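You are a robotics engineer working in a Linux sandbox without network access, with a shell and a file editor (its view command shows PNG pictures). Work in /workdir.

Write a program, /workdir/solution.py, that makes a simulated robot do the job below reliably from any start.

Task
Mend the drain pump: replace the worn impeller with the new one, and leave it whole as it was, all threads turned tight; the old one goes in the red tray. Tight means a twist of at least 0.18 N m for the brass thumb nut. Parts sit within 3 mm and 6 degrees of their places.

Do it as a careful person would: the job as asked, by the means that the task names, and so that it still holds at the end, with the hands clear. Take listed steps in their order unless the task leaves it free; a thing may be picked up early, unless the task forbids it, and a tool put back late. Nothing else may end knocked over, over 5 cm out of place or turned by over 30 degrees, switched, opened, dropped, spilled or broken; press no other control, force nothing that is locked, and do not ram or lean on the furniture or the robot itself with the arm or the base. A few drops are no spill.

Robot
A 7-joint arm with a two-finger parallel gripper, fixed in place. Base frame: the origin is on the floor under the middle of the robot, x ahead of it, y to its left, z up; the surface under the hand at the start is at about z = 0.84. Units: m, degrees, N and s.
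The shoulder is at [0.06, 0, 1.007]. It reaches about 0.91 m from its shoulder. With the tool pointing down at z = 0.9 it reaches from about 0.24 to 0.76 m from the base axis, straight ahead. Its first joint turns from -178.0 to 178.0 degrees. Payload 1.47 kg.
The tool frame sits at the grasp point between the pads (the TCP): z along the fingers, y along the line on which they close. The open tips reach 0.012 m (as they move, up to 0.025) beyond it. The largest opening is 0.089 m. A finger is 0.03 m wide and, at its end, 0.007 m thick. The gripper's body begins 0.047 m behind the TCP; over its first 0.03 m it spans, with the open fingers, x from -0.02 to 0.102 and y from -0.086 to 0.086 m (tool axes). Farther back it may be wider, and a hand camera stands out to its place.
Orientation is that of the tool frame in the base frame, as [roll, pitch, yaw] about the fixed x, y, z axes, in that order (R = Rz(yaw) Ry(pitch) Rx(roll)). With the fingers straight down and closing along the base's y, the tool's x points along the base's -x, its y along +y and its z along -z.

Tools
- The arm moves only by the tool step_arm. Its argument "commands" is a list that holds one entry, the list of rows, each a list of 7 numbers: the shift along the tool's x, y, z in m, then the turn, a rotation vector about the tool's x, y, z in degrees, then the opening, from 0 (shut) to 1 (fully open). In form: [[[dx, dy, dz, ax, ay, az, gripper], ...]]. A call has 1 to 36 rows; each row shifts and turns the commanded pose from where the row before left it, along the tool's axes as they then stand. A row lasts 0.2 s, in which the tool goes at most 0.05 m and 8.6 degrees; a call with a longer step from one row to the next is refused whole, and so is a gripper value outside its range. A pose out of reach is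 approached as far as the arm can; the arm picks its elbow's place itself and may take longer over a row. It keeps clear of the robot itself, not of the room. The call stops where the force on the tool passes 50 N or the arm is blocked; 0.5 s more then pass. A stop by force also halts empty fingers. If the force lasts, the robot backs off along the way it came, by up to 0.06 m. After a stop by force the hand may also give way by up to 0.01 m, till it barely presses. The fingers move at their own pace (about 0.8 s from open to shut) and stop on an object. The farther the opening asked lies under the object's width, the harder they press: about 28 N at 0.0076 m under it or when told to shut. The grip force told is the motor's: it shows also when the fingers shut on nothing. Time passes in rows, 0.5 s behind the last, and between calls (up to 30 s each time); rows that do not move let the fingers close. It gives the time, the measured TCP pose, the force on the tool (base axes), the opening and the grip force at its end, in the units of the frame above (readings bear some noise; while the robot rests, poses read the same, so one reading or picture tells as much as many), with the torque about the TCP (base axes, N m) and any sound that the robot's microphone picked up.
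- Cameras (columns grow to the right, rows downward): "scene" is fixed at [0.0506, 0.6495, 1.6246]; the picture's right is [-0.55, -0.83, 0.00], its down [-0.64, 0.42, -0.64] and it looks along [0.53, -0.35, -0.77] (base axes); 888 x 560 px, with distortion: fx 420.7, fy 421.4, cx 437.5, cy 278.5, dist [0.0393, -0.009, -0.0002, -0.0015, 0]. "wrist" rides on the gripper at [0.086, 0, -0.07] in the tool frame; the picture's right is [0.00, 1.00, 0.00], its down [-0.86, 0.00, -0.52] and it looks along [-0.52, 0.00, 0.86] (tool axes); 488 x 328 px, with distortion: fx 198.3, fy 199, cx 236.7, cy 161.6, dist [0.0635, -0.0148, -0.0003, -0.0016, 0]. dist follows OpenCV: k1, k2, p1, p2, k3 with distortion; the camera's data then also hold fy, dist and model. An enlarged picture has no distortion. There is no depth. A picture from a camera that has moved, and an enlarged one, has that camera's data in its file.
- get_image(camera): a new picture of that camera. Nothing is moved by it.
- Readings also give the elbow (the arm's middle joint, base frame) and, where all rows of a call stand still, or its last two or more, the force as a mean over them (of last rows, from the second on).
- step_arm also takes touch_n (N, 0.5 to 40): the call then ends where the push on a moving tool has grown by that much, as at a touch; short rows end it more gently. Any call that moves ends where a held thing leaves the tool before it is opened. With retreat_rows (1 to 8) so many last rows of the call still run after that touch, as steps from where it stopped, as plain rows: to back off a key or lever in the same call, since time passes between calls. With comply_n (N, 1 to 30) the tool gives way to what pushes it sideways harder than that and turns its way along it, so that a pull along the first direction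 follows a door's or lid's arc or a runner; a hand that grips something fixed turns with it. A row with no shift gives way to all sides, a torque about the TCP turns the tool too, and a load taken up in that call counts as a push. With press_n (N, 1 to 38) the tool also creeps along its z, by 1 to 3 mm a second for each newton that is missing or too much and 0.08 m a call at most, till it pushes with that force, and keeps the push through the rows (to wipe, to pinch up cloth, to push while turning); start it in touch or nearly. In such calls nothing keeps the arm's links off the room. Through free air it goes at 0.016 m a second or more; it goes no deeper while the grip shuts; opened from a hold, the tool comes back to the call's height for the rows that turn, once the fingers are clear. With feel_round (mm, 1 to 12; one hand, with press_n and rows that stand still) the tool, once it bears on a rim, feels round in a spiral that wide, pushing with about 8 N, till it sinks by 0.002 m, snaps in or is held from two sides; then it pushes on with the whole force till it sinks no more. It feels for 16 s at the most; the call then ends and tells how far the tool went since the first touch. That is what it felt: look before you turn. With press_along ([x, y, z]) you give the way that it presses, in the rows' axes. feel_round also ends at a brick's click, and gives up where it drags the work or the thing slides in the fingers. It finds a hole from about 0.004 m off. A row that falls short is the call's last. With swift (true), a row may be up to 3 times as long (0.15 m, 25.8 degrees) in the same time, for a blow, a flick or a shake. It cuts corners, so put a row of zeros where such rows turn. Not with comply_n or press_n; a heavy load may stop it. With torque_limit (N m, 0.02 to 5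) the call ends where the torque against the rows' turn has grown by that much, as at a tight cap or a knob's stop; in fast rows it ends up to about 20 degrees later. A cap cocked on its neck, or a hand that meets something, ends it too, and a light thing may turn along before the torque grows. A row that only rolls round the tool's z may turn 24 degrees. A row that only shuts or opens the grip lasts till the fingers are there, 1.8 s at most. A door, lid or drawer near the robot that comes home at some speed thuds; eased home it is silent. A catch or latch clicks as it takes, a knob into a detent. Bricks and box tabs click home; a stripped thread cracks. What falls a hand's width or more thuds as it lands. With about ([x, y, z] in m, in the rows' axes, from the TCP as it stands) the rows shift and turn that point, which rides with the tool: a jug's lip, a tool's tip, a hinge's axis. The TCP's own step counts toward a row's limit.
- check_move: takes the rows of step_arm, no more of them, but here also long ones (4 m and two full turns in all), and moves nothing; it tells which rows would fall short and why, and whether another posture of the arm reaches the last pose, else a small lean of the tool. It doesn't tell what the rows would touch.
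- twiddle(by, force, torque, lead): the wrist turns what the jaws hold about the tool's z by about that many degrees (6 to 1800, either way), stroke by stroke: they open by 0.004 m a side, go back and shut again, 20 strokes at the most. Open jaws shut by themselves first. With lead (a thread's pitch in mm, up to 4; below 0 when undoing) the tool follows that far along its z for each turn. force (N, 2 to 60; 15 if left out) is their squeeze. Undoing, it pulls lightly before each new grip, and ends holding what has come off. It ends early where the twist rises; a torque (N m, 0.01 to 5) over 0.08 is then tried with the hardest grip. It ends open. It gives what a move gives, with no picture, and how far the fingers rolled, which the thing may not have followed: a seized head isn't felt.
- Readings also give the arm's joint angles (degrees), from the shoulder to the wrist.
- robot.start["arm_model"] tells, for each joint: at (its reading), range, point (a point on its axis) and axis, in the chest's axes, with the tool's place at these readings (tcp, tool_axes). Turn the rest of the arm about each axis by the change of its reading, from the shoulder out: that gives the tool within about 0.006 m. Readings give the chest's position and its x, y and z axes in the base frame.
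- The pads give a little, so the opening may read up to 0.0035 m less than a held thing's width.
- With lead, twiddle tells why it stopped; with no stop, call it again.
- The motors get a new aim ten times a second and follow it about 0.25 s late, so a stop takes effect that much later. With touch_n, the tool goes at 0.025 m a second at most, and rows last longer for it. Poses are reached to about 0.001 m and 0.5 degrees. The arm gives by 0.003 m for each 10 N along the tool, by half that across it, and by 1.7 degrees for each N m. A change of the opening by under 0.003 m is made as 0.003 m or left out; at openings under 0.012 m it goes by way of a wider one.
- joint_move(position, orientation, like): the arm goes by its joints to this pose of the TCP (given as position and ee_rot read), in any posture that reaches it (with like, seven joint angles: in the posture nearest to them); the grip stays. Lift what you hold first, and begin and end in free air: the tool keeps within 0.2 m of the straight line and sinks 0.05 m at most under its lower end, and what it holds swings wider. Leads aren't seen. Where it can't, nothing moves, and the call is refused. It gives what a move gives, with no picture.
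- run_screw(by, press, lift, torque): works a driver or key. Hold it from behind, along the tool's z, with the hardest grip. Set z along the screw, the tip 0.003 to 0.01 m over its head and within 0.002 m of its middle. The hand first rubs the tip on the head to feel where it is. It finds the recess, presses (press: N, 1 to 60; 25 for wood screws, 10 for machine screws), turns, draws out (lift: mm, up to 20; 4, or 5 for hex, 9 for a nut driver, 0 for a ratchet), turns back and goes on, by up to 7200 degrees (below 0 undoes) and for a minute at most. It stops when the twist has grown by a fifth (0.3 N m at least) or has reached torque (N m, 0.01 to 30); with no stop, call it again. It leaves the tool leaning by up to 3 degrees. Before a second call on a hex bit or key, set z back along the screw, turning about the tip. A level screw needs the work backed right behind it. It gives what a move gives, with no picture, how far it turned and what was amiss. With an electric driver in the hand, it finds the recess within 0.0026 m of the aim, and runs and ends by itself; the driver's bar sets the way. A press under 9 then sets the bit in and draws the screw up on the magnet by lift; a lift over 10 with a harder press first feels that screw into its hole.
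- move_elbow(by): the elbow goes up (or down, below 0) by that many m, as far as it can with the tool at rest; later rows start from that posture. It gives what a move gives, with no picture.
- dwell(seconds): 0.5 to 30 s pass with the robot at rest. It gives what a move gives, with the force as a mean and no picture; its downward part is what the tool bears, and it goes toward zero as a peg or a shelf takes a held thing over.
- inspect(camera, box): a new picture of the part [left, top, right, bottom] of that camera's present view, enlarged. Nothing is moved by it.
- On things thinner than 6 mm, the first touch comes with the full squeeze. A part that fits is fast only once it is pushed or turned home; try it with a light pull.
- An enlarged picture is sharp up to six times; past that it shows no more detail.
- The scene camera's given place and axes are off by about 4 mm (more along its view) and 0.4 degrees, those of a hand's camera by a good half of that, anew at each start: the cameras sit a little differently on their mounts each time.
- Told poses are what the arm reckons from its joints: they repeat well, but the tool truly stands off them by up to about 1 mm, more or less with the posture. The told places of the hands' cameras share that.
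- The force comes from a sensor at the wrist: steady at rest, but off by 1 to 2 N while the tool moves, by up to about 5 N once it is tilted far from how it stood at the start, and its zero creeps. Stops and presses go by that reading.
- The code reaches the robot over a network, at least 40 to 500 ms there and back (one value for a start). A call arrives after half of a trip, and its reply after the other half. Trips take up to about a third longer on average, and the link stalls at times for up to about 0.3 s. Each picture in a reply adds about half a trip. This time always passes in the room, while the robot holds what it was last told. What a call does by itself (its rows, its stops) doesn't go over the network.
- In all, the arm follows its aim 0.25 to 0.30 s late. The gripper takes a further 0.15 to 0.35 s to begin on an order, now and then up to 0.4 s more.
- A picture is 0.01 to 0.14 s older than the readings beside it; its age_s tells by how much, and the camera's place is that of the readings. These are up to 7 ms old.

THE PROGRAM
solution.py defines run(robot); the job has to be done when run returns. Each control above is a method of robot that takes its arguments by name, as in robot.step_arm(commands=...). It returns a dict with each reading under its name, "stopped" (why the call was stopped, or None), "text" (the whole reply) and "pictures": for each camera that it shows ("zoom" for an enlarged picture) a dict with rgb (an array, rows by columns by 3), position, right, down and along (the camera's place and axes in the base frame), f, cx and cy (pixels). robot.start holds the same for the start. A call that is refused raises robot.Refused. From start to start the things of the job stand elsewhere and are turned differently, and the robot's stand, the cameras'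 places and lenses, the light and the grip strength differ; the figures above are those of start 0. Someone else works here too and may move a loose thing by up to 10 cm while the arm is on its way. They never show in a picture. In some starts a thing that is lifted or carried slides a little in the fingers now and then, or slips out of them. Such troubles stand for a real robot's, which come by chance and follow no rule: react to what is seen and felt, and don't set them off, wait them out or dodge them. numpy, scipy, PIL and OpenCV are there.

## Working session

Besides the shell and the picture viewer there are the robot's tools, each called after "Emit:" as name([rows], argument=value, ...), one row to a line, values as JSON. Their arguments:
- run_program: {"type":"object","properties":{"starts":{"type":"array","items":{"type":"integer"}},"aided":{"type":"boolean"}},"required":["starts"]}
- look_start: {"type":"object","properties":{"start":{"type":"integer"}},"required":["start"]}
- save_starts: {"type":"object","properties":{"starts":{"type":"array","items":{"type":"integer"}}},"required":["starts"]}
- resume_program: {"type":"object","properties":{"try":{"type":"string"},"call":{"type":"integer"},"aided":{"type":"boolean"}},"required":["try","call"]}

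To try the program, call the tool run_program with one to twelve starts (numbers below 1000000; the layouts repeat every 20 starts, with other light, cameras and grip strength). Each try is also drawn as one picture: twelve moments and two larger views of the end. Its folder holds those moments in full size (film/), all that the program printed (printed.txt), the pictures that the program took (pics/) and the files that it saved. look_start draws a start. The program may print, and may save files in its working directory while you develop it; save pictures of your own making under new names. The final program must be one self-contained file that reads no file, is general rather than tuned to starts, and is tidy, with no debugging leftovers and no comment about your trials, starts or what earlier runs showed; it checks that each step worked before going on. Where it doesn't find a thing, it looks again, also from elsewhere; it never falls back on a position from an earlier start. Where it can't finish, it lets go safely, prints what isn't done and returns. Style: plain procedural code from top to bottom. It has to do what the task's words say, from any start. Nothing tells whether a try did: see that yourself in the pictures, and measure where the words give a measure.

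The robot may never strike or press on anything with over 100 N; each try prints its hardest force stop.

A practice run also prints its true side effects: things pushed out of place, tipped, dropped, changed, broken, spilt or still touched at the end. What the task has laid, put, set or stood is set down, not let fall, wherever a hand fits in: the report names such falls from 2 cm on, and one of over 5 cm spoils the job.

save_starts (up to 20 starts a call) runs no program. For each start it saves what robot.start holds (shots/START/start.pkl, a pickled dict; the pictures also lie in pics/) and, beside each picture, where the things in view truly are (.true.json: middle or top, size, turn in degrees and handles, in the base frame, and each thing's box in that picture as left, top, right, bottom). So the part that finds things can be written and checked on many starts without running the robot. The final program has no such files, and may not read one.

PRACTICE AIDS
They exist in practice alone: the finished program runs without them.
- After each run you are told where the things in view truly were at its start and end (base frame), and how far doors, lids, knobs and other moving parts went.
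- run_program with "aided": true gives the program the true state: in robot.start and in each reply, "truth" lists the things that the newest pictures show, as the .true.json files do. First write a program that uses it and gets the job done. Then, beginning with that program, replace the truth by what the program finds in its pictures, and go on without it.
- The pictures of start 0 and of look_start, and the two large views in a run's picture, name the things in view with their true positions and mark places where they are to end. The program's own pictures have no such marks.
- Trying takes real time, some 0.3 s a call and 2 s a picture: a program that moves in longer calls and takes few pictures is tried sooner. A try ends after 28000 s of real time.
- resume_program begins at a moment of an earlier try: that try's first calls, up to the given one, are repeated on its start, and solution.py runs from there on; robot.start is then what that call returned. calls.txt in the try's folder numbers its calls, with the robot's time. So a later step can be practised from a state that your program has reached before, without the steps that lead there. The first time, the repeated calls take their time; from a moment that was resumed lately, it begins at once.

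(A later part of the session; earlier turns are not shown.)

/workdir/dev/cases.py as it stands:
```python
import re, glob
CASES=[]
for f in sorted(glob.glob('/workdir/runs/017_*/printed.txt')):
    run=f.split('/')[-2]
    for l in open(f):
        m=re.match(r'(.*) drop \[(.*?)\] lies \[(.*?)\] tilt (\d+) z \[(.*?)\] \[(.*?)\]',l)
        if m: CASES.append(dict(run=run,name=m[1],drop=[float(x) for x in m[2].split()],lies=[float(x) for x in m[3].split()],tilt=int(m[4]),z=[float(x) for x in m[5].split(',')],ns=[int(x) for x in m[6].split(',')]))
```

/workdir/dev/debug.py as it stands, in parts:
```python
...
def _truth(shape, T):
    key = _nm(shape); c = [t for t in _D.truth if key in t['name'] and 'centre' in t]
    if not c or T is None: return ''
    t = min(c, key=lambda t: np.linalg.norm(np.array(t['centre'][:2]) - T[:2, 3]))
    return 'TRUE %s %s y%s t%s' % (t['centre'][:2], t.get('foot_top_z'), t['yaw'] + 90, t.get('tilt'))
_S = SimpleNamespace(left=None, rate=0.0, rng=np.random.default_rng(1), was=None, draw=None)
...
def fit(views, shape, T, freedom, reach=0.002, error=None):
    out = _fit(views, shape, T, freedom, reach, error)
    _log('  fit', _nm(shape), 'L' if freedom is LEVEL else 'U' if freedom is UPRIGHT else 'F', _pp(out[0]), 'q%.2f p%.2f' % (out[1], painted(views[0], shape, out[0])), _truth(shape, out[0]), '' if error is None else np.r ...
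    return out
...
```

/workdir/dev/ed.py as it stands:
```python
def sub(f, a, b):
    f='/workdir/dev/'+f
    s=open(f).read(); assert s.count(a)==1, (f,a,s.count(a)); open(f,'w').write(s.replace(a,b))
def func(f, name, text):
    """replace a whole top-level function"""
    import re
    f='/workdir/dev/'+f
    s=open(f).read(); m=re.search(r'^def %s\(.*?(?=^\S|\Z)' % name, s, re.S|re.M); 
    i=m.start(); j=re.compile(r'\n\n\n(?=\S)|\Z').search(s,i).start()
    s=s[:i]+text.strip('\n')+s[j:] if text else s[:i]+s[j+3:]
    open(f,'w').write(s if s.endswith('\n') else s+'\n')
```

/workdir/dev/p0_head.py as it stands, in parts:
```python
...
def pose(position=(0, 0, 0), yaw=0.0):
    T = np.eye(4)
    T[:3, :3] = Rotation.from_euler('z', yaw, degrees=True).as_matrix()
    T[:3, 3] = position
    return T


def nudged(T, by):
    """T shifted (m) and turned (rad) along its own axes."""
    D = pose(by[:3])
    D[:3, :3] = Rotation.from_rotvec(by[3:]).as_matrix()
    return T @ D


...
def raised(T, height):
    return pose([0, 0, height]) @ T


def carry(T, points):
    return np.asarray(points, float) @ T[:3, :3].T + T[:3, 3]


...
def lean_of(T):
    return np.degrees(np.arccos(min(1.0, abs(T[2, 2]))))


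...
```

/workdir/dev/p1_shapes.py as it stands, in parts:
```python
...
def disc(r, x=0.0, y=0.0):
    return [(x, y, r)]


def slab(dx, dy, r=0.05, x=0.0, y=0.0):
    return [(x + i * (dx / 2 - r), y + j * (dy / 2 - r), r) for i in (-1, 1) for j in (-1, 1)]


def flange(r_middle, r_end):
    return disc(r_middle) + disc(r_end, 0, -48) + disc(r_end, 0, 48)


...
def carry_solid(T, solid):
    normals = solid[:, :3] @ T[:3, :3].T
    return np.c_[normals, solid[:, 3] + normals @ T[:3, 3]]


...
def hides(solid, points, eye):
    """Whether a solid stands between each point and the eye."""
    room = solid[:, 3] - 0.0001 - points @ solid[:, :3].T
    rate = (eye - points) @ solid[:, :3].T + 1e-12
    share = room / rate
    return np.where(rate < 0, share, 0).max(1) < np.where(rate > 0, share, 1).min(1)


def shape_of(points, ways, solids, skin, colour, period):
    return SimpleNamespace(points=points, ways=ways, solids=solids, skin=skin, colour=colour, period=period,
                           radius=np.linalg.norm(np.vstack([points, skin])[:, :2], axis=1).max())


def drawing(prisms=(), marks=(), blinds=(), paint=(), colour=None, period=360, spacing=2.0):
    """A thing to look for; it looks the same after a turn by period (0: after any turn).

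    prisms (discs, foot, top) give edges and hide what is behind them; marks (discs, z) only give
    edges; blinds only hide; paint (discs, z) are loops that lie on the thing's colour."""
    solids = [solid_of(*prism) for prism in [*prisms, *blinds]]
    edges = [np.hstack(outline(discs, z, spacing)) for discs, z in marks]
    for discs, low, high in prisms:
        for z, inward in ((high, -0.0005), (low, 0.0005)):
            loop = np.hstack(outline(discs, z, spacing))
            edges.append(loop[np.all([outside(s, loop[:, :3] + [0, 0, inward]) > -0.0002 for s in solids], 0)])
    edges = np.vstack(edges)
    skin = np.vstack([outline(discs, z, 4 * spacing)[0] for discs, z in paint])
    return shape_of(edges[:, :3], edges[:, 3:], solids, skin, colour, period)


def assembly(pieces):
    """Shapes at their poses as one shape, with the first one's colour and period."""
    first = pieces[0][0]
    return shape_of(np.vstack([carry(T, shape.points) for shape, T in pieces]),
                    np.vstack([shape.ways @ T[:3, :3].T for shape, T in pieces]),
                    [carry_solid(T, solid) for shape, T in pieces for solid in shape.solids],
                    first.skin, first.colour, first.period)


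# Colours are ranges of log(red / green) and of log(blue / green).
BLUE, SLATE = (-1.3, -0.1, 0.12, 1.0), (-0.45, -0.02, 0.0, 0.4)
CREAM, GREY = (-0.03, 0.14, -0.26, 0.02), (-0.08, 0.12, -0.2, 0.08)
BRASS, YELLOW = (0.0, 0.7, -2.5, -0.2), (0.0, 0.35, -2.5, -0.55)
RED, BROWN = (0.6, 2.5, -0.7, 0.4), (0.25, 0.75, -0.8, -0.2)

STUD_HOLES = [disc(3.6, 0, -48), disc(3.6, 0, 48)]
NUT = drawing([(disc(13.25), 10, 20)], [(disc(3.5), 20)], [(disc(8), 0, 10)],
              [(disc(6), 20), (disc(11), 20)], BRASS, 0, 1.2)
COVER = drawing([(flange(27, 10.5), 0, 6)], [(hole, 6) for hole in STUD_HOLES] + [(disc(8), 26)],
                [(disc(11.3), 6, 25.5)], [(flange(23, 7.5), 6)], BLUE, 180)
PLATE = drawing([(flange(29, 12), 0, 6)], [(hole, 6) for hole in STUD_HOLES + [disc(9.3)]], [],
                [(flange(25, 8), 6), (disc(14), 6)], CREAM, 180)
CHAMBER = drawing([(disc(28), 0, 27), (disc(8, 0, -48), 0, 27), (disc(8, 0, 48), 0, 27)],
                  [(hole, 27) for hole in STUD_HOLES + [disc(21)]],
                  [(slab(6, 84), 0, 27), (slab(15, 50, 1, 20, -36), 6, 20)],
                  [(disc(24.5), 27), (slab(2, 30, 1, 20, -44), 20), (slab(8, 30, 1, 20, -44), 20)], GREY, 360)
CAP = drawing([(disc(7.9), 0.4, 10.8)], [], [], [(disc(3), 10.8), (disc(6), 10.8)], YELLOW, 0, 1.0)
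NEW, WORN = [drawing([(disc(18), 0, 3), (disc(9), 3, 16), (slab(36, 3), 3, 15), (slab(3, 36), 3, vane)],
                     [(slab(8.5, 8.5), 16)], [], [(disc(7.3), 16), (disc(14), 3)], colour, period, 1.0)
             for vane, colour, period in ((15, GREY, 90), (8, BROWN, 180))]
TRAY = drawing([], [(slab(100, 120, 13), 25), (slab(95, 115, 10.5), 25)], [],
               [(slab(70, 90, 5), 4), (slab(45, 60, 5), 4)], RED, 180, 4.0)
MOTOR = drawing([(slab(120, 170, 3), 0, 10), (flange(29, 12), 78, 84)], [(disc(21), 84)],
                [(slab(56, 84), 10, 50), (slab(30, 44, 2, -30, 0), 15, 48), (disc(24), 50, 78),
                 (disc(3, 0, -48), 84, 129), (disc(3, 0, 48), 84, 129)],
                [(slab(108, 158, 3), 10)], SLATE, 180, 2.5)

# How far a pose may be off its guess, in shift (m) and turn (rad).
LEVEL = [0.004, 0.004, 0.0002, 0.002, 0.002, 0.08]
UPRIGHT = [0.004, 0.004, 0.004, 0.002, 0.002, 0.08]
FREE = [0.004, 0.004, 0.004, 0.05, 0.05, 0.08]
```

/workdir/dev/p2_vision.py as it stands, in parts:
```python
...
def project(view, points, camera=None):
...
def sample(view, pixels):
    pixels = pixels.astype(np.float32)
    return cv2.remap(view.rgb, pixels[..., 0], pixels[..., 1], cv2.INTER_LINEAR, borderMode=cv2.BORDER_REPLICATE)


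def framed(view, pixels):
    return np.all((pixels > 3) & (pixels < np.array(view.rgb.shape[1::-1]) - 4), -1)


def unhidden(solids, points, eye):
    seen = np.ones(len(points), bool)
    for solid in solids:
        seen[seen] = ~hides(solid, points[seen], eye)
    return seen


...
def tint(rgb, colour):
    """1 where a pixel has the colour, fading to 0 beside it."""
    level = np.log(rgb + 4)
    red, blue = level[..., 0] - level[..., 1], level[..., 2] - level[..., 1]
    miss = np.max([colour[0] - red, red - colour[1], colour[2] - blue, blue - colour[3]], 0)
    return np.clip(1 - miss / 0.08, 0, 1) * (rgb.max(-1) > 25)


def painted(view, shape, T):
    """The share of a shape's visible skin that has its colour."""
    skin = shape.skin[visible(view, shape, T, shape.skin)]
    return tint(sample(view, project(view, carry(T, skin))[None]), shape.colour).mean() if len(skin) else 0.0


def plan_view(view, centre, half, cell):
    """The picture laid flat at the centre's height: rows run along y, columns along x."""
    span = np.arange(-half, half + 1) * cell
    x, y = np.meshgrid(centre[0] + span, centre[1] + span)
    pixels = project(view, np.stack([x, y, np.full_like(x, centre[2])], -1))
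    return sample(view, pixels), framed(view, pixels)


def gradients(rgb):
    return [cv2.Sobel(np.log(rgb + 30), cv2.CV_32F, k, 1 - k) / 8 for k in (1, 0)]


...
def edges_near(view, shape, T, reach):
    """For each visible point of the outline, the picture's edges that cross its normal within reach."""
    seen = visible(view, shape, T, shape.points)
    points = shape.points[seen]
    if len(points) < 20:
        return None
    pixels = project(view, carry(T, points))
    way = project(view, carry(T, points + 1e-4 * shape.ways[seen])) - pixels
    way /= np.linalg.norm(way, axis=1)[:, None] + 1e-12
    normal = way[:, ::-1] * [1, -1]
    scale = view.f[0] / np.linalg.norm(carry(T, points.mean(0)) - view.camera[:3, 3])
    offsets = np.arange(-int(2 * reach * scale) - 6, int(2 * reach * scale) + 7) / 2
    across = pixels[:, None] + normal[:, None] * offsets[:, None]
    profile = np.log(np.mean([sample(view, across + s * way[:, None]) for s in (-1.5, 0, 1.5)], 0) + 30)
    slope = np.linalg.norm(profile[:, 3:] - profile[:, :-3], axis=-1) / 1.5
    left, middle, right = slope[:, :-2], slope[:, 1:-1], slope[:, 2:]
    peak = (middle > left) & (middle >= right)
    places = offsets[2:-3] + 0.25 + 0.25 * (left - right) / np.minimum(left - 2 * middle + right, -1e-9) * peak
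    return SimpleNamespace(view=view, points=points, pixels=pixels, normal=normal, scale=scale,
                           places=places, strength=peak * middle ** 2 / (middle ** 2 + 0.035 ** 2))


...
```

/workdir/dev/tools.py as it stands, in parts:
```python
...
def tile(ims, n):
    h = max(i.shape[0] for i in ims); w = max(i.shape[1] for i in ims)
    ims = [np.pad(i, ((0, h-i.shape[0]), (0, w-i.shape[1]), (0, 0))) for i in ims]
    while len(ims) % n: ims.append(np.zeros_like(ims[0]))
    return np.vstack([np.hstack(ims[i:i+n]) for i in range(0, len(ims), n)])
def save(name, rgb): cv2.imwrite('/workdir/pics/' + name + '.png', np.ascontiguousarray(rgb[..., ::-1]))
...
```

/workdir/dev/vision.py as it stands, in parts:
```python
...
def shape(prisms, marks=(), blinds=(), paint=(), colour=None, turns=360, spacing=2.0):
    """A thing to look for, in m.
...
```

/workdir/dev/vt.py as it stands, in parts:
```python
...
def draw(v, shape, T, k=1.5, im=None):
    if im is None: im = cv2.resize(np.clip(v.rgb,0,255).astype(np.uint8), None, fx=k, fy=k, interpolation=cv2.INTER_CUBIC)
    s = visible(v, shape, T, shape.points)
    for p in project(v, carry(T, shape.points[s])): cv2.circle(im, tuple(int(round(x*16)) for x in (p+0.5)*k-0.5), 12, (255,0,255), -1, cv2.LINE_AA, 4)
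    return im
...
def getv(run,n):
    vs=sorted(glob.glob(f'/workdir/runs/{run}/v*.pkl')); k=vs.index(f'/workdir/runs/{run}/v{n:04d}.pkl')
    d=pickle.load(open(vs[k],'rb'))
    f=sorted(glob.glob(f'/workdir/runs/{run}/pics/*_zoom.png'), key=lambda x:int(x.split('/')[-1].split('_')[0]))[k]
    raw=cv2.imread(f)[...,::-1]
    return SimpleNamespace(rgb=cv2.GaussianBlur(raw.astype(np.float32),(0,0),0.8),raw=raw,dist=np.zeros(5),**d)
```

```bash
cd /workdir/dev && mkdir -p bak1 && cp p*.py debug.py bak1/ && cat > edit1.py <<'EOF'
from ed import *
func('p1_shapes.py','shape_of','''
def shape_of(points, ways, solids, skin, colour, period, posts, masks):
    """posts are the solids that are cylinders, masks those that hide the skin under another colour."""
    return SimpleNamespace(points=points, ways=ways, solids=solids, skin=skin, colour=colour, period=period,
                           posts=posts, masks=masks,
                           radius=np.linalg.norm(np.vstack([points, skin])[:, :2], axis=1).max())
''')
sub('p1_shapes.py','''    return shape_of(edges[:, :3], edges[:, 3:], solids, skin, colour, period)
''','''    posts = [np.array([*discs[0], low, high]) / 1000 for discs, low, high in [*prisms, *blinds] if len(discs) == 1]
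    return shape_of(edges[:, :3], edges[:, 3:], solids, skin, colour, period, posts, [])
''')
func('p1_shapes.py','assembly','''
def assembly(pieces):
    """Shapes at their poses as one shape, with the first one's colour and period."""
    first = pieces[0][0]
    solids = [carry_solid(T, solid) for shape, T in pieces for solid in shape.solids]
    return shape_of(np.vstack([carry(T, shape.points) for shape, T in pieces]),
                    np.vstack([shape.ways @ T[:3, :3].T for shape, T in pieces]),
                    solids, first.skin, first.colour, first.period, [], solids)


def unhidden(solids, points, eye):
    seen = np.ones(len(points), bool)
    for solid in solids:
        seen[seen] = ~hides(solid, points[seen], eye)
    return seen


def contour(shape, T, eye):
    """Points and tangents, in the shape's frame, of the edges and flanks that it shows to an eye."""
    eye = carry(np.linalg.inv(T), eye)
    points, ways = [shape.points], [shape.ways]
    for x, y, r, low, high in shape.posts:
        across = np.array([y - eye[1], eye[0] - x])
        if np.linalg.norm(across) > 1.2 * abs(eye[2]):
            flanks = [[*([x, y] + side * across / np.linalg.norm(across)), z]
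                      for side in (-r, r) for z in np.arange(low + 0.001, high, r / 12)]
            points.append(flanks)
            ways.append([[0, 0, 1]] * len(flanks))
    points, ways = np.vstack(points), np.vstack(ways)
    seen = unhidden(shape.solids, points, eye)
    return points[seen], ways[seen]


def lies(shape):
    """The ways in which a shape may lie, as poses that put its lowest point at height 0."""
    for roll in range(0, 360 if shape.period == 360 else 181, 18):
        for pitch in (0, -18, 18) if shape.period else (0,):
            T = nudged(nudged(pose(), np.radians([0, 0, 0, pitch, 0, 0])), np.radians([0, 0, 0, 0, roll, 0]))
            yield raised(T, -carry(T, shape.points)[:, 2].min())
''')
s=open('p1_shapes.py').read(); i=s.index('STUD_HOLES ='); j=s.index('NEW, WORN')
s=s[:i]+'''STUD_HOLES = [disc(3.6, 0, -48), disc(3.6, 0, 48)]
NUT = drawing([(disc(13.25), 10, 20), (disc(8), 0, 10)], [(disc(3.5), 0), (disc(3.5), 20)], [],
              [(disc(7), 15), (disc(11), 15)], BRASS, 0, 1.2)
COVER = drawing([(flange(27, 10.5), 0, 6)],
                [(hole, z) for hole in STUD_HOLES for z in (0, 6)] + [(disc(8), 0), (disc(8), 26)],
                [(disc(11.3), 6, 25.5)], [(flange(23, 7.5), 3)], BLUE, 180)
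PLATE = drawing([(flange(29, 12), 0, 6)], [(hole, z) for hole in STUD_HOLES + [disc(9.3)] for z in (0, 6)], [],
                [(flange(25, 8), 3), (disc(14), 3)], CREAM, 180)
CHAMBER = drawing([(disc(28), 0, 27), (disc(8, 0, -48), 0, 27), (disc(8, 0, 48), 0, 27)],
                  [(hole, z) for hole in STUD_HOLES + [disc(21)] for z in (0, 27)],
                  [(slab(6, 84), 0, 27), (slab(15, 50, 1, 20, -36), 6, 20)],
                  [(disc(24.5), 13), (slab(2, 30, 1, 20, -44), 13), (slab(8, 30, 1, 20, -44), 13)], GREY, 360)
CAP = drawing([(disc(7.9), 0.4, 10.8)], [], [], [(disc(3), 6), (disc(6), 6)], YELLOW, 0, 1.0)
'''+s[j:]
s=s.replace("[(slab(8.5, 8.5), 16)], [], [(disc(7.3), 16), (disc(14), 3)]","[(slab(8.5, 8.5), 0), (slab(8.5, 8.5), 16)], [], [(disc(7.3), 12), (disc(14), 2)]")
s=s.replace("FREE = [0.004, 0.004, 0.004, 0.05, 0.05, 0.08]\n","FREE = [0.004, 0.004, 0.004, 0.05, 0.05, 0.08]\nLOOSE = [0.01, 0.01, 0.01, 0.2, 0.2, 0.2]\n")
open('p1_shapes.py','w').write(s)
func('p2_vision.py','unhidden','')
func('p2_vision.py','visible','''
def visible(view, points, solids=()):
    """Which points are in the picture, hidden neither by a screen nor by one of some more solids."""
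    return framed(view, project(view, points)) & unhidden([*view.screens, *solids], points, view.camera[:3, 3])
''')
func('p2_vision.py','painted','''
def painted(view, shape, T):
    """The share of a shape's visible skin that has its colour."""
    skin = carry(T, shape.skin)
    skin = skin[visible(view, skin, [carry_solid(T, solid) for solid in shape.masks])]
    return tint(sample(view, project(view, skin)[None]), shape.colour).mean() if len(skin) else 0.0
''')
func('p2_vision.py','search','''
def search(view, shape, guess, reach, swing=180.0, count=1, cell=None):
    """The likeliest poses of a shape within reach (m) of a guess and within swing (degrees) about the vertical."""
    cell = cell or max(0.0007, shape.radius / 55, reach / 200)
    wide = reach > 0.03 or swing > 30
    points, ways = contour(shape, guess, guess[:3, 3] + [0, 0, 0.35] if wide else view.camera[:3, 3])
    seen = np.flatnonzero(wide | visible(view, carry(guess, points)))
    seen = seen[::max(1, len(seen) // 130)]
    points, ways, skin = [p @ guess[:3, :3].T for p in (points[seen], ways[seen], shape.skin)]
    n, rim = int(reach / cell) + 1, int(np.linalg.norm(np.vstack([points, skin])[:, :2], axis=1).max() / cell) + 2
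    edges, paint = {}, {}
    for level in {round(z / cell) for z in np.r_[points[:, 2], skin[:, 2]]}:
        rgb, valid = plan_view(view, guess[:3, 3] + [0, 0, level * cell], n + rim, cell)
        dx, dy = gradients(rgb)
        field = np.stack([(dx * dx - dy * dy).sum(-1), 2 * (dx * dy).sum(-1)], -1)
        field *= (valid / (np.linalg.norm(field, axis=-1) + 0.025 ** 2))[..., None]
        edges[level] = cv2.split(cv2.GaussianBlur(field, (0, 0), 0.8))
        paint[level] = (tint(rgb, shape.colour) * valid).astype(np.float32)

    def cells(turn, cloud):
        return (np.rint(carry(turn, cloud) / cell).astype(int) + [rim, rim, 0]).tolist()

    if lean_of(guess) < 10:
        swing = min(swing, shape.period / 2)
    size = 2 * n + 1
    best, best_yaw = np.full((size, size), -1.0, np.float32), np.zeros((size, size))
    for yaw in np.linspace(-swing, swing, 2 * int(swing / np.degrees(2 * cell / shape.radius)) + 1):
        turn, score = pose(yaw=yaw), np.zeros_like(best)
        for (j, i, level), (a, b, _) in zip(cells(turn, points), carry(turn, ways).tolist()):
            for layer, weight in zip(edges[level], (b * b - a * a, -2 * a * b)):
                cv2.scaleAdd(layer[i:i + size, j:j + size], weight / len(points), score, score)
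        for j, i, level in cells(turn, skin):
            cv2.scaleAdd(paint[level][i:i + size, j:j + size], 0.5 / len(skin), score, score)
        best_yaw[score > best] = yaw
        best = np.maximum(best, score)
    found = []
    for _ in range(count):
        i, j = np.unravel_index(best.argmax(), best.shape)
        found.append(pose(guess[:3, 3] + [(j - n) * cell, (i - n) * cell, 0], best_yaw[i, j]) @ pose(-guess[:3, 3]) @ guess)
        best[max(0, i - 10):i + 11, max(0, j - 10):j + 11] = -1
    return found
''')
sub('p2_vision.py','''    seen = visible(view, shape, T, shape.points)
    points = shape.points[seen]
''','''    points, ways = contour(shape, T, view.camera[:3, 3])
    seen = visible(view, carry(T, points))
    points, ways = points[seen], ways[seen]
''')
sub('p2_vision.py','shape.ways[seen])) - pixels','ways)) - pixels')
sub('vt.py','''    s = visible(v, shape, T, shape.points)
    for p in project(v, carry(T, shape.points[s])):''','''    P = carry(T, contour(shape, T, v.camera[:3, 3])[0])
    for p in project(v, P[visible(v, P)]):''')
EOF
python edit1.py && cat > t8.py <<'EOF'
import sys
from vt import *
from cases import CASES
odd=[c for c in CASES if c['tilt']>3 or (0.845<c['z'][0]<0.9)]
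SH={'nut':NUT,'cover':COVER,'plate':PLATE,'chamber':CHAMBER,'cap':CAP,'worn':WORN,'new':NEW}
def shape_for(name): return [s for k,s in SH.items() if k in name][0]
def pump_of(v):
    m=[t for t in v.truth if 'motor' in t['name']][0]; P=pose([*m['centre'][:2],0.84],m['yaw']+90)
    pieces=[(MOTOR,pose())]
    for t in v.truth:
        if 'centre' in t and t['centre'][2]>0.915 and any(k in t['name'] for k in SH) and np.linalg.norm(np.array(t['centre'][:2])-P[:2,3])<0.06:
            l=carry(np.linalg.inv(P),t['centre']); pieces.append((shape_for(t['name']),pose([0,round(l[1]/0.048)*0.048,t['foot_top_z'][0]-0.84])))
    return P,[carry_solid(P,s) for s in assembly(pieces).solids]
def tilt_of(T): return np.degrees(np.arccos(np.clip(T[2,2],-1,1)))
def middle(shape,T): return carry(T,[0,0,shape.points[:,2].max()/2])
def merit(views,shape,T,share): return share+np.mean([painted(v,shape,T) for v in views])
def glimpses(view,shape,centre,reach,count=1):
    fits=[fit([view],shape,T,LOOSE,0.005)[:2] for lie in lies(shape) for T in search(view,shape,pose(centre)@lie,reach,count=count,cell=0.001+shape.radius/40)]
    return sorted(fits,key=lambda f:-merit([view],shape,*f))
if __name__=='__main__':
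  ims=[]
  for k in map(int,sys.argv[2:]):
    c=odd[k]; shape=shape_for(c['name']); P,scr=pump_of(getv(c['run'],c['ns'][0]))
    true=carry(P,np.array(c['lies'])/1000)
    for n in c['ns'][:2]:
        v=getv(c['run'],n); v.screens=v.screens+scr; t0=time.time()
        g=glimpses(v,shape,carry(P,[c['drop'][0]/1000,c['drop'][1]/1000,0.005]),0.14,2)
        rank=[i for i,(T,s) in enumerate(g) if np.linalg.norm((middle(shape,T)-true)[:2])<0.02]
        print(k,c['name'],c['tilt'],'t %.0f'%(time.time()-t0),'rank',rank[:3],' | '.join('%s t%.0f q%.2f p%.2f'%(np.round((middle(shape,T)-true)*1000),tilt_of(T),s,painted(v,shape,T)) for T,s in g[:2]+[g[i] for i in rank[:1] if i>1]),flush=True)
        im=draw(v,shape,g[0][0],1.0); cv2.putText(im,f"{k}",(3,14),0,0.5,(255,0,255),1); ims.append(im)
  save(sys.argv[1],tile(ims,4))
EOF
(OMP_NUM_THREADS=1 python t8.py h1 0 1 2 3 4 5 6 7 8 9 10 > h1.txt 2>&1 &  OMP_NUM_THREADS=1 python t8.py h2 11 12 13 14 15 16 17 18 19 20 21 > h2.txt 2>&1; wait); cat h1.txt h2.txt
```

```text
0 left nut 52 t 4 rank [] [ 9. 59. -3.] t67 q0.43 p1.00 | [-24.  55.  -5.] t54 q0.40 p1.00
0 left nut 52 t 4 rank [0, 1, 2] [ 3. -0.  4.] t50 q0.86 p0.95 | [ 2. -0.  2.] t50 q0.86 p0.95
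1 right nut 90 t 4 rank [0, 1, 2] [ 1.  2. 11.] t101 q0.77 p1.00 | [ 4. -8. 10.] t84 q0.71 p1.00
1 right nut 90 t 4 rank [0, 1, 2] [ 3.  5. -6.] t86 q0.84 p1.00 | [-2. 11.  6.] t137 q0.75 p1.00
2 cover 126 t 9 rank [] [160.  53.   3.] t94 q0.95 p1.00 | [160.  23.   6.] t94 q0.71 p0.95
2 cover 126 t 9 rank [] [160.  56.   7.] t94 q0.80 p1.00 | [167.  69.   2.] t152 q0.69 p0.89
3 left nut 0 t 4 rank [] [34. 79. -7.] t65 q0.61 p1.00 | [27. 75. -3.] t65 q0.32 p1.00
3 left nut 0 t 4 rank [0, 1, 2] [-2. -0. -2.] t14 q0.89 p1.00 | [-3. -0. -2.] t16 q0.87 p1.00
4 right nut 180 t 4 rank [0, 1, 2] [ 1. -1. -1.] t23 q0.86 p1.00 | [ -1.  -0. -12.] t2 q0.88 p0.98
4 right nut 180 t 4 rank [0, 1, 2] [-3. -1. -9.] t28 q0.85 p0.97 | [-3. -1. -9.] t25 q0.85 p0.97
5 cover 128 t 9 rank [0, 1, 2] [-0.  0. -1.] t126 q0.87 p1.00 | [ 0.  0. -0.] t125 q0.87 p1.00
5 cover 128 t 9 rank [0, 1, 2] [1. 2. 3.] t126 q0.93 p1.00 | [2. 2. 5.] t126 q0.93 p1.00
6 wear plate 166 t 8 rank [0, 1, 2] [ 4. -4. 12.] t17 q0.74 p1.00 | [ 4. -4. 12.] t17 q0.74 p1.00
6 wear plate 166 t 8 rank [0, 1, 2] [1. 1. 2.] t15 q0.85 p1.00 | [0. 1. 1.] t14 q0.84 p1.00
7 chamber 172 t 18 rank [0, 1, 2] [-2.  3. -3.] t173 q0.89 p1.00 | [-2.  3. -3.] t172 q0.89 p1.00
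7 chamber 172 t 18 rank [0, 2, 4] [-2.  3. -3.] t172 q0.93 p1.00 | [ 88. -12.  14.] t76 q0.85 p0.97
8 left nut 0 t 4 rank [0, 1, 2] [-1.  3. -7.] t20 q0.93 p1.00 | [-3.  2. -7.] t20 q0.91 p1.00
8 left nut 0 t 4 rank [0, 1, 2] [-1. -3. -4.] t21 q1.00 p1.00 | [-2. -2. -4.] t20 q1.00 p1.00
9 right nut 0 t 4 rank [0, 1, 2] [-3.  2. -6.] t16 q0.95 p1.00 | [-3.  2. -7.] t19 q0.95 p1.00
9 right nut 0 t 4 rank [0, 1, 2] [-1. -1. -2.] t12 q1.00 p1.00 | [-1. -2. -1.] t18 q0.97 p1.00
10 cover 26 t 9 rank [0, 1, 2] [-1.  1. -3.] t26 q0.97 p1.00 | [-1.  1. -3.] t26 q0.96 p1.00
10 cover 26 t 9 rank [0, 1, 2] [-1. -0. -1.] t25 q0.96 p1.00 | [-1. -0. -2.] t25 q0.95 p1.00
11 wear plate 16 t 8 rank [0, 1, 2] [-1.  0. -0.] t16 q0.96 p1.00 | [-1.  0.  1.] t16 q0.95 p1.00
11 wear plate 16 t 8 rank [0, 1, 2] [-2. -1. -4.] t27 q0.73 p1.00 | [-1. -0.  0.] t31 q0.71 p1.00
12 chamber 23 t 18 rank [0, 1, 2] [ 1.  3. -2.] t23 q1.00 p1.00 | [ 1.  4. -2.] t22 q1.00 p1.00
12 chamber 23 t 18 rank [0, 1, 2] [ 1.  3. -3.] t22 q0.99 p1.00 | [ 1.  3. -3.] t22 q0.99 p1.00
13 cap 103 t 3 rank [0, 1, 2] [-1.  2.  1.] t21 q1.00 p1.00 | [-2.  1.  2.] t26 q0.99 p1.00
13 cap 103 t 3 rank [0, 1, 2] [ 2.  1. 13.] t156 q0.96 p1.00 | [ 1.  1. 12.] t24 q0.95 p1.00
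14 worn impeller 0 t 14 rank [0, 1, 2] [ 0. -1.  1.] t1 q0.96 p0.99 | [ 0. -1.  1.] t1 q0.96 p0.99
14 worn impeller 0 t 14 rank [0, 1, 2] [ -2.  -2. -12.] t149 q0.94 p0.96 | [-0. -0. -1.] t1 q0.92 p0.98
15 left nut 180 t 4 rank [0, 1, 2] [ 3. -2.  1.] t23 q0.97 p0.98 | [ 2. -1.  1.] t32 q0.97 p0.98
15 left nut 180 t 4 rank [0, 1, 2] [2. 1. 3.] t30 q0.96 p1.00 | [4. 1. 2.] t22 q0.96 p1.00
16 cover 126 t 9 rank [0, 1, 2] [-4.  2. -5.] t125 q0.95 p1.00 | [-3.  2. -4.] t124 q0.95 p1.00
16 cover 126 t 9 rank [0, 1, 2] [-3.  0. -3.] t124 q0.91 p1.00 | [-4.  0. -6.] t126 q0.90 p1.00
17 wear plate 12 t 9 rank [0, 1, 2] [-2.  0.  1.] t15 q0.98 p1.00 | [-2.  0.  2.] t15 q0.98 p1.00
17 wear plate 12 t 8 rank [0, 1, 2] [-2.  1.  1.] t171 q0.92 p1.00 | [-2.  1.  1.] t168 q0.92 p1.00
18 chamber 167 t 18 rank [0, 1, 2] [-1.  5. -1.] t166 q0.90 p1.00 | [-1.  5. -1.] t166 q0.90 p1.00
18 chamber 167 t 18 rank [0, 1, 2] [-1.  4. -1.] t167 q0.95 p1.00 | [-1.  4. -1.] t167 q0.95 p1.00
19 cap 100 t 3 rank [0, 1, 2] [-1.  6. -3.] t72 q0.84 p0.88 | [-4.  1. -0.] t103 q0.70 p1.00
19 cap 100 t 3 rank [0, 1, 2] [-3. -1. -5.] t33 q0.86 p0.97 | [-2. -0. -0.] t86 q0.87 p0.97
20 worn impeller 14 t 14 rank [0, 1, 2] [0. 1. 1.] t14 q0.89 p0.89 | [0. 1. 1.] t14 q0.89 p0.89
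20 worn impeller 14 t 13 rank [0, 1, 2] [ -2.  -2. -13.] t164 q0.91 p0.94 | [ -2.  -2. -13.] t166 q0.93 p0.91
21 left nut 90 t 4 rank [0, 1, 2] [-4. -0. -6.] t88 q0.80 p1.00 | [-12.  -4.   1.] t75 q0.66 p1.00
21 left nut 90 t 4 rank [0, 1, 2] [ 3. -0.  1.] t138 q0.72 p1.00 | [ 4. -7.  2.] t88 q0.71 p1.00
```

```bash
cd /workdir/dev && python - <<'EOF'
import cv2
im=cv2.imread('/workdir/pics/h1.png'); print(im.shape)
cv2.imwrite('/workdir/pics/h1s.png', im[:im.shape[0]//2])
EOF
```

```text
(1962, 1952, 3)
```

View /workdir/pics/h1s.png

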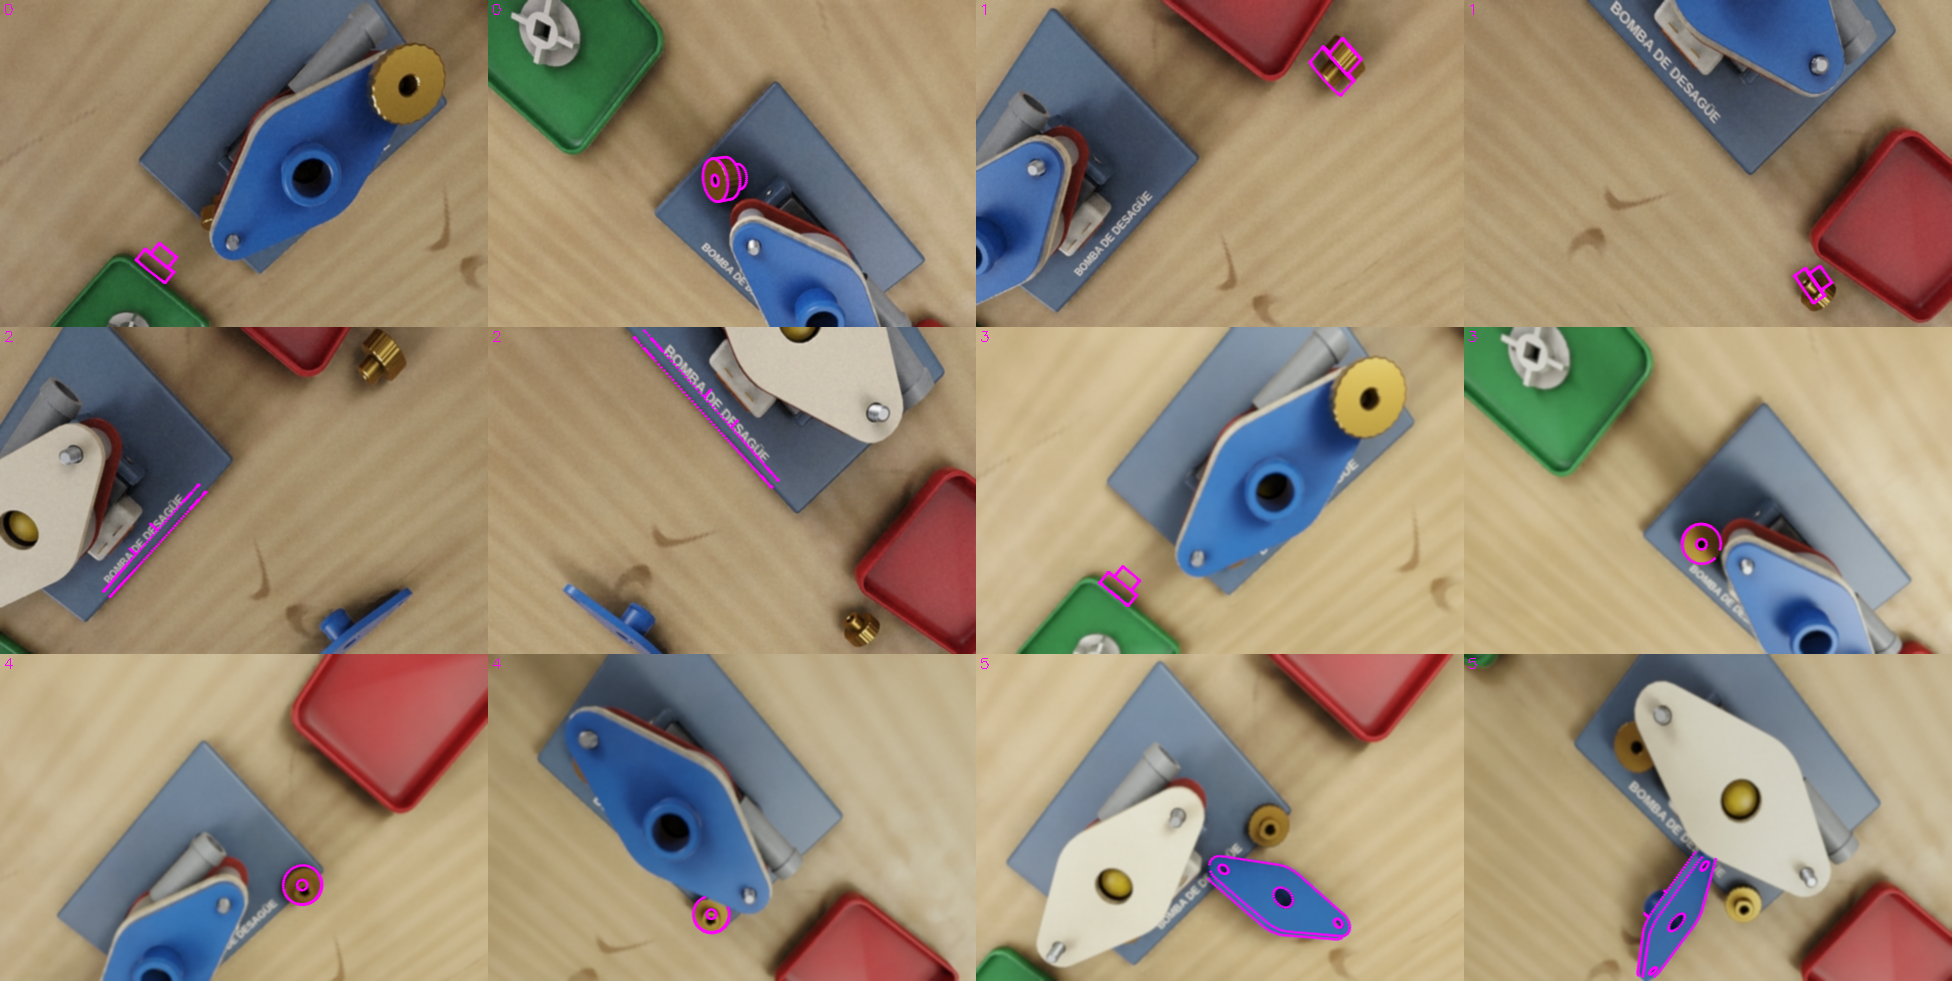

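```bash
cd /workdir/dev && cat > t9.py <<'EOF'
from t8 import *
rng=np.random.default_rng(0)
ims=[]
for k in map(int,sys.argv[2:]):
    c=odd[k]; shape=shape_for(c['name']); P,scr=pump_of(getv(c['run'],c['ns'][0]))
    true=carry(P,np.array(c['lies'])/1000); t0=time.time()
    vs=[getv(c['run'],n) for n in c['ns'][2:]]
    for v in vs: v.screens=v.screens+scr
    centre=np.r_[true[:2]+rng.normal(0,0.003,2),0.845]
    g=[]
    for v in vs:
        for lie in lies(shape):
            T=search(v,shape,pose(centre)@lie,0.015,cell=shape.radius/30+0.0003)[0]
            for reach in (0.008,0.002): T,s,_=fit(vs,shape,T,LOOSE,reach)
            g.append((T,s))
    g.sort(key=lambda f:-merit(vs,shape,*f))
    u=[]
    for T,s in g:
        if all(abs(tilt_of(T)-tilt_of(U))>12 for U,_ in u): u.append((T,s))
    print(k,c['name'],c['tilt'],'t %.0f'%(time.time()-t0),' | '.join('%s t%.0f q%.2f p%.2f'%(np.round((middle(shape,T)-true)*1000),tilt_of(T),s,merit(vs,shape,T,0)) for T,s in u[:3]),flush=True)
    for v in vs:
        im=draw(v,shape,g[0][0],0.66); cv2.putText(im,f"{k}",(3,14),0,0.5,(255,0,255),1); ims.append(im)
save(sys.argv[1],tile(ims,6))
EOF
(OMP_NUM_THREADS=1 python t9.py h1 0 1 2 3 4 5 6 7 8 9 10 > h1.txt 2>&1 &  OMP_NUM_THREADS=1 python t9.py h2 11 12 13 14 15 16 17 18 19 20 21 > h2.txt 2>&1; wait); cat h1.txt h2.txt
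```

```text
0 left nut 52 t 3 [-21.  22.  -6.] t81 q0.21 p1.00 | [-18.  20.  -6.] t115 q0.19 p0.92 | [-13.  18.  -2.] t144 q0.22 p0.69
1 right nut 90 t 4 [-2.  1.  2.] t89 q0.79 p0.99 | [-0.  2. -9.] t74 q0.59 p1.00 | [-0. -1.  1.] t157 q0.57 p1.00
2 cover 126 t 11 [ 0.  1. -1.] t126 q0.97 p1.00 | [-16.   0.  11.] t54 q0.78 p1.00 | [3. 1. 4.] t110 q0.39 p1.00
3 left nut 0 t 3 [-1. -0.  1.] t2 q0.79 p0.99 | [ 0.  0. 11.] t167 q0.40 p1.00 | [-3.  1.  2.] t131 q0.30 p0.98
4 right nut 180 t 4 [-0. -0. -9.] t3 q0.82 p0.95 | [-0. -0.  1.] t177 q0.60 p0.95 | [-1.  3. -7.] t40 q0.53 p0.96
5 cover 128 t 10 [-0.  0. -1.] t127 q0.86 p1.00 | [  4. -15.  11.] t53 q0.67 p1.00 | [  0.  -0. -23.] t166 q0.38 p0.85
6 wear plate 166 t 10 [-0. -0.  0.] t14 q0.82 p1.00 | [-0. -0.  0.] t166 q0.82 p1.00 | [ 3.  4. 12.] t47 q0.23 p0.96
7 chamber 172 t 21 [-0.  3. -1.] t172 q0.89 p1.00 | [-0.  3. -1.] t8 q0.57 p1.00 | [-2.  2.  1.] t158 q0.38 p1.00
8 left nut 0 t 4 [ 2. -1.  0.] t3 q0.87 p1.00 | [-1.  0.  2.] t36 q0.51 p1.00 | [ 1. -1. 11.] t169 q0.45 p1.00
9 right nut 0 t 4 [ 1. -1.  0.] t3 q0.91 p1.00 | [ 0. -0. 11.] t173 q0.51 p1.00 | [ 4. -2. 10.] t141 q0.37 p1.00
10 cover 26 t 10 [-1.  1. -0.] t26 q0.93 p1.00 | [ -8.  -4. -18.] t154 q0.90 p1.00 | [ -3.  -1. -14.] t177 q0.56 p0.82
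11 wear plate 16 t 10 [-1.  1. -1.] t15 q0.90 p1.00 | [-1.  1. -1.] t165 q0.90 p1.00 | [ 0. -0. -0.] t38 q0.35 p0.99
12 chamber 23 t 22 [ 1.  3. -0.] t23 q0.90 p1.00 | [ 1.  3. -0.] t157 q0.61 p0.98 | [2. 3. 0.] t37 q0.48 p1.00
13 cap 103 t 3 [-1.  1.  4.] t166 q0.82 p0.97 | [-1.  1.  4.] t14 q0.82 p0.95 | [-1.  1.  3.] t77 q0.72 p0.93
14 worn impeller 0 t 13 [-0.  0. -1.] t0 q0.91 p0.99 | [ -1.   0. -14.] t174 q0.81 p0.93 | [-2.  0. -7.] t21 q0.53 p0.97
15 left nut 180 t 4 [-0. -0. -8.] t1 q0.87 p1.00 | [-3.  1. -6.] t42 q0.67 p1.00 | [-2. -1. -7.] t19 q0.66 p1.00
16 cover 126 t 11 [-2.  0.  1.] t124 q0.88 p1.00 | [14.  4. 12.] t56 q0.73 p1.00 | [-4. -3.  8.] t72 q0.25 p0.99
17 wear plate 12 t 10 [-2.  1.  0.] t10 q0.90 p1.00 | [-2.  1.  0.] t170 q0.88 p1.00 | [-1. -2. 12.] t22 q0.40 p1.00
18 chamber 167 t 20 [-1.  4.  1.] t167 q0.83 p1.00 | [-1.  5.  0.] t13 q0.63 p0.97 | [-8.  3.  2.] t137 q0.43 p0.94
19 cap 100 t 2 [-1.  3. -0.] t78 q0.78 p0.94 | [-2.  2.  2.] t103 q0.75 p0.93 | [-2.  4. -2.] t42 q0.59 p0.91
20 worn impeller 14 t 12 [0. 1. 1.] t14 q0.89 p0.88 | [ -1.  -2. -11.] t166 q0.78 p0.93 | [ -3.  -7. -15.] t140 q0.53 p0.94
21 left nut 90 t 4 [-1.  1.  1.] t89 q0.74 p1.00 | [1. 0. 4.] t71 q0.50 p1.00 | [3. 1. 3.] t106 q0.49 p1.00
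```

```bash
cd /workdir/dev && grep -n "STEP\| fit cap\| fit worn" ../runs/015_start7/log.txt | sed -n 1,60p | cut -c1-150
```

```text
1:   0    0.0 STEP 0 survey [] cpu 0
20:  16   33.3 STEP 1 park ['left nut'] cpu 4
104:  91  165.0 STEP 2 park ['right nut'] cpu 5
181: 159  288.8 STEP 3 park ['cover'] cpu 6
217: 187  323.1 STEP 4 park ['wear plate'] cpu 7
255: 217  362.1 STEP 5 park ['chamber'] cpu 8
287: 241  397.6 STEP 6 park ['cap'] cpu 10
293: 247  402.8   fit cap U (579.4 220.1 939.0 | -0.2 l0.5) q0.99 p0.73 TRUE [0.58, 0.22] [0.938, 0.95] y0.0 t0 
294: 247  402.8   fit cap L (579.4 220.4 938.4 | -0.2 l0.5) q0.99 p0.73 TRUE [0.58, 0.22] [0.938, 0.95] y0.0 t0 
298: 251  408.0   fit cap U (579.2 220.2 938.6 | -0.1 l0.5) q0.99 p0.99 TRUE [0.58, 0.22] [0.938, 0.95] y0.0 t0 
299: 251  408.0   fit cap L (579.2 220.3 938.4 | -0.1 l0.5) q0.99 p0.99 TRUE [0.58, 0.22] [0.938, 0.95] y0.0 t0 
301: 253  410.0   fit cap U (578.9 221.0 937.9 | -0.1 l0.5) q1.00 p1.00 TRUE [0.58, 0.22] [0.938, 0.95] y0.0 t0 
302: 253  410.0   fit cap L (579.0 220.6 938.3 | -0.1 l0.5) q1.00 p1.00 TRUE [0.58, 0.22] [0.938, 0.95] y0.0 t0 
303: 253  410.0   fit cap U (579.2 220.2 938.7 | -0.1 l0.4) q0.97 p0.99 TRUE [0.58, 0.22] [0.938, 0.95] y0.0 t0 
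312: 262  417.7   fit cap L (579.1 220.7 938.3 | -0.1 l0.5) q0.98 p1.00 TRUE [0.58, 0.22] [0.938, 0.95] y0.0 t0 
318: 268  431.1   fit cap F (440.2 221.0 866.7 | -15.7 l0.3) q1.00 p0.95 TRUE [0.441, 0.219] [0.868, 0.88] y-16.0 t1 
319: 268  431.1   fit cap F (440.2 221.0 866.7 | -15.6 l0.6) q1.00 p0.95 TRUE [0.441, 0.219] [0.868, 0.88] y-16.0 t1 
320: 268  431.1   fit cap L (440.2 219.7 868.1 | -15.6 l0.8) q1.00 p0.95 TRUE [0.441, 0.219] [0.868, 0.88] y-16.0 t1 
326: 273  439.0   fit cap U (440.8 220.0 838.9 | -15.8 l0.0) q0.99 p0.82 TRUE [0.441, 0.219] [0.84, 0.852] y-16.0 t0 
327: 273  439.0   fit cap L (440.8 220.0 839.0 | -15.8 l0.0) q0.99 p0.82 TRUE [0.441, 0.219] [0.84, 0.852] y-16.0 t0 
328: 273  439.0 STEP 7 discard ['worn impeller'] cpu 10
336: 279  445.2   fit worn U (579.2 220.1 922.6 | -0.1 l0.5) q0.98 p1.00 TRUE [0.579, 0.22] [0.921, 0.937] y0.0 t0 
337: 279  445.2   fit worn L (579.2 220.5 921.6 | -0.2 l0.5) q0.98 p1.00 TRUE [0.579, 0.22] [0.921, 0.937] y0.0 t0 
341: 283  451.0   fit worn U (578.9 220.2 922.4 | -0.2 l0.5) q0.96 p1.00 TRUE [0.579, 0.22] [0.921, 0.937] y0.0 t0 
342: 283  451.0   fit worn L (578.9 220.5 921.9 | -0.2 l0.5) q0.96 p1.00 TRUE [0.579, 0.22] [0.921, 0.937] y0.0 t0 
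344: 285  453.0   fit worn U (578.9 220.1 922.7 | -0.4 l0.5) q0.89 p0.87 TRUE [0.579, 0.22] [0.921, 0.937] y0.0 t0 
345: 285  453.0   fit worn L (578.9 220.4 922.4 | -0.4 l0.5) q0.89 p0.87 TRUE [0.579, 0.22] [0.921, 0.937] y0.0 t0 
346: 285  453.0   fit worn U (578.9 220.0 922.8 | -0.3 l0.4) q0.89 p1.00 TRUE [0.579, 0.22] [0.921, 0.937] y0.0 t0 
351: 290  457.9   fit worn L (578.7 220.4 922.4 | -0.3 l0.4) q0.90 p0.86 TRUE [0.579, 0.22] [0.921, 0.937] y0.0 t0 
360: 298  477.4   fit worn F (550.5 4.6 873.2 | 165.6 l0.1) q0.96 p0.97 TRUE [0.55, 0.005] [0.872, 0.888] y166.0 t0 
361: 298  477.4   fit worn F (550.5 4.6 873.2 | 165.6 l0.1) q0.96 p0.97 TRUE [0.55, 0.005] [0.872, 0.888] y166.0 t0 
362: 298  477.4   fit worn L (550.5 4.5 873.1 | 165.6 l0.3) q0.95 p0.97 TRUE [0.55, 0.005] [0.872, 0.888] y166.0 t0 
368: 303  484.9   fit worn U (550.9 4.1 845.2 | 165.7 l0.0) q0.96 p1.00 TRUE [0.551, 0.004] [0.844, 0.86] y166.0 t0 
369: 303  484.9   fit worn L (550.7 3.4 843.9 | 165.8 l0.0) q0.95 p1.00 TRUE [0.551, 0.004] [0.844, 0.86] y166.0 t0 
370: 303  484.9 STEP 8 fit_impeller ['new impeller'] cpu 12
426: 345  550.2 STEP 9 push_on ['cap'] cpu 13
429: 348  553.4   fit cap U (440.9 218.8 838.9 | -15.8 l0.0) q0.99 p0.73 TRUE [0.441, 0.219] [0.84, 0.852] y-16.0 t0 
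430: 348  553.4   fit cap L (440.9 218.8 839.0 | -15.8 l0.0) q0.99 p0.73 TRUE [0.441, 0.219] [0.84, 0.852] y-16.0 t0 
434: 352  560.8   fit cap U (440.7 219.7 839.3 | -15.8 l0.0) q1.00 p0.84 TRUE [0.441, 0.219] [0.84, 0.852] y-16.0 t0 
435: 352  560.8   fit cap L (440.6 219.8 839.0 | -15.8 l0.0) q1.00 p0.84 TRUE [0.441, 0.219] [0.84, 0.852] y-16.0 t0 
437: 354  562.8   fit cap U (440.4 220.1 839.3 | -15.8 l0.0) q0.96 p1.00 TRUE [0.441, 0.219] [0.84, 0.852] y-16.0 t0 
438: 354  562.8   fit cap L (440.4 220.3 839.0 | -15.8 l0.0) q0.95 p1.00 TRUE [0.441, 0.219] [0.84, 0.852] y-16.0 t0 
440: 356  564.9   fit cap U (440.2 220.3 839.5 | -15.8 l0.0) q1.00 p1.00 TRUE [0.441, 0.219] [0.84, 0.852] y-16.0 t0 
441: 356  564.9   fit cap L (440.1 220.7 839.1 | -15.8 l0.0) q1.00 p1.00 TRUE [0.441, 0.219] [0.84, 0.852] y-16.0 t0 
442: 356  564.9   fit cap U (440.7 219.0 840.8 | -15.8 l0.0) q0.97 p0.84 TRUE [0.441, 0.219] [0.84, 0.852] y-16.0 t0 
445: 359  567.2   fit cap L (440.5 220.7 839.1 | -15.8 l0.0) q0.96 p1.00 TRUE [0.441, 0.219] [0.84, 0.852] y-16.0 t0 
454: 366  576.3   fit cap F (576.7 218.4 953.4 | -30.8 l1.4) q1.00 p0.95 TRUE [0.577, 0.217] [0.954, 0.966] y-30.0 t0 
455: 366  576.3   fit cap F (576.7 218.4 953.4 | -30.8 l1.4) q1.00 p0.95 TRUE [0.577, 0.217] [0.954, 0.966] y-30.0 t0 
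456: 366  576.3   fit cap L (576.9 219.0 952.7 | -30.8 l0.1) q1.00 p0.94 TRUE [0.577, 0.217] [0.954, 0.966] y-30.0 t0 
481: 390  611.0   fit cap U (577.9 220.1 937.0 | -0.1 l0.7) q0.99 p0.73 TRUE [0.578, 0.219] [0.938, 0.95] y-28.0 t0 
482: 390  611.0   fit cap L (577.9 219.4 938.3 | -0.1 l0.7) q0.99 p0.73 TRUE [0.578, 0.219] [0.938, 0.95] y-28.0 t0 
483: 390  611.0 STEP 10 slide_on ['chamber'] cpu 14
549: 440  670.5 STEP 11 slide_on ['wear plate'] cpu 16
597: 477  716.3 STEP 12 slide_on ['cover'] cpu 18
648: 517  764.5 STEP 13 screw_on ['left nut'] cpu 19
729: 586  881.5 STEP 14 screw_on ['right nut'] cpu 20
810: 656 1001.7 STEP 15 tighten ['left nut'] cpu 22
839: 678 1028.6 STEP 16 tighten ['right nut'] cpu 22
889: 721 1098.2 STEP 17 withdraw [] cpu 23
```

```bash
cd /workdir/dev && python - <<'EOF'
from vt import *
ims=[getv('015_start7',n).raw for n in (253,273,283,285,354,356,366,390)]
save('capv',tile(ims,4))
EOF
```

```text
(no output)
```

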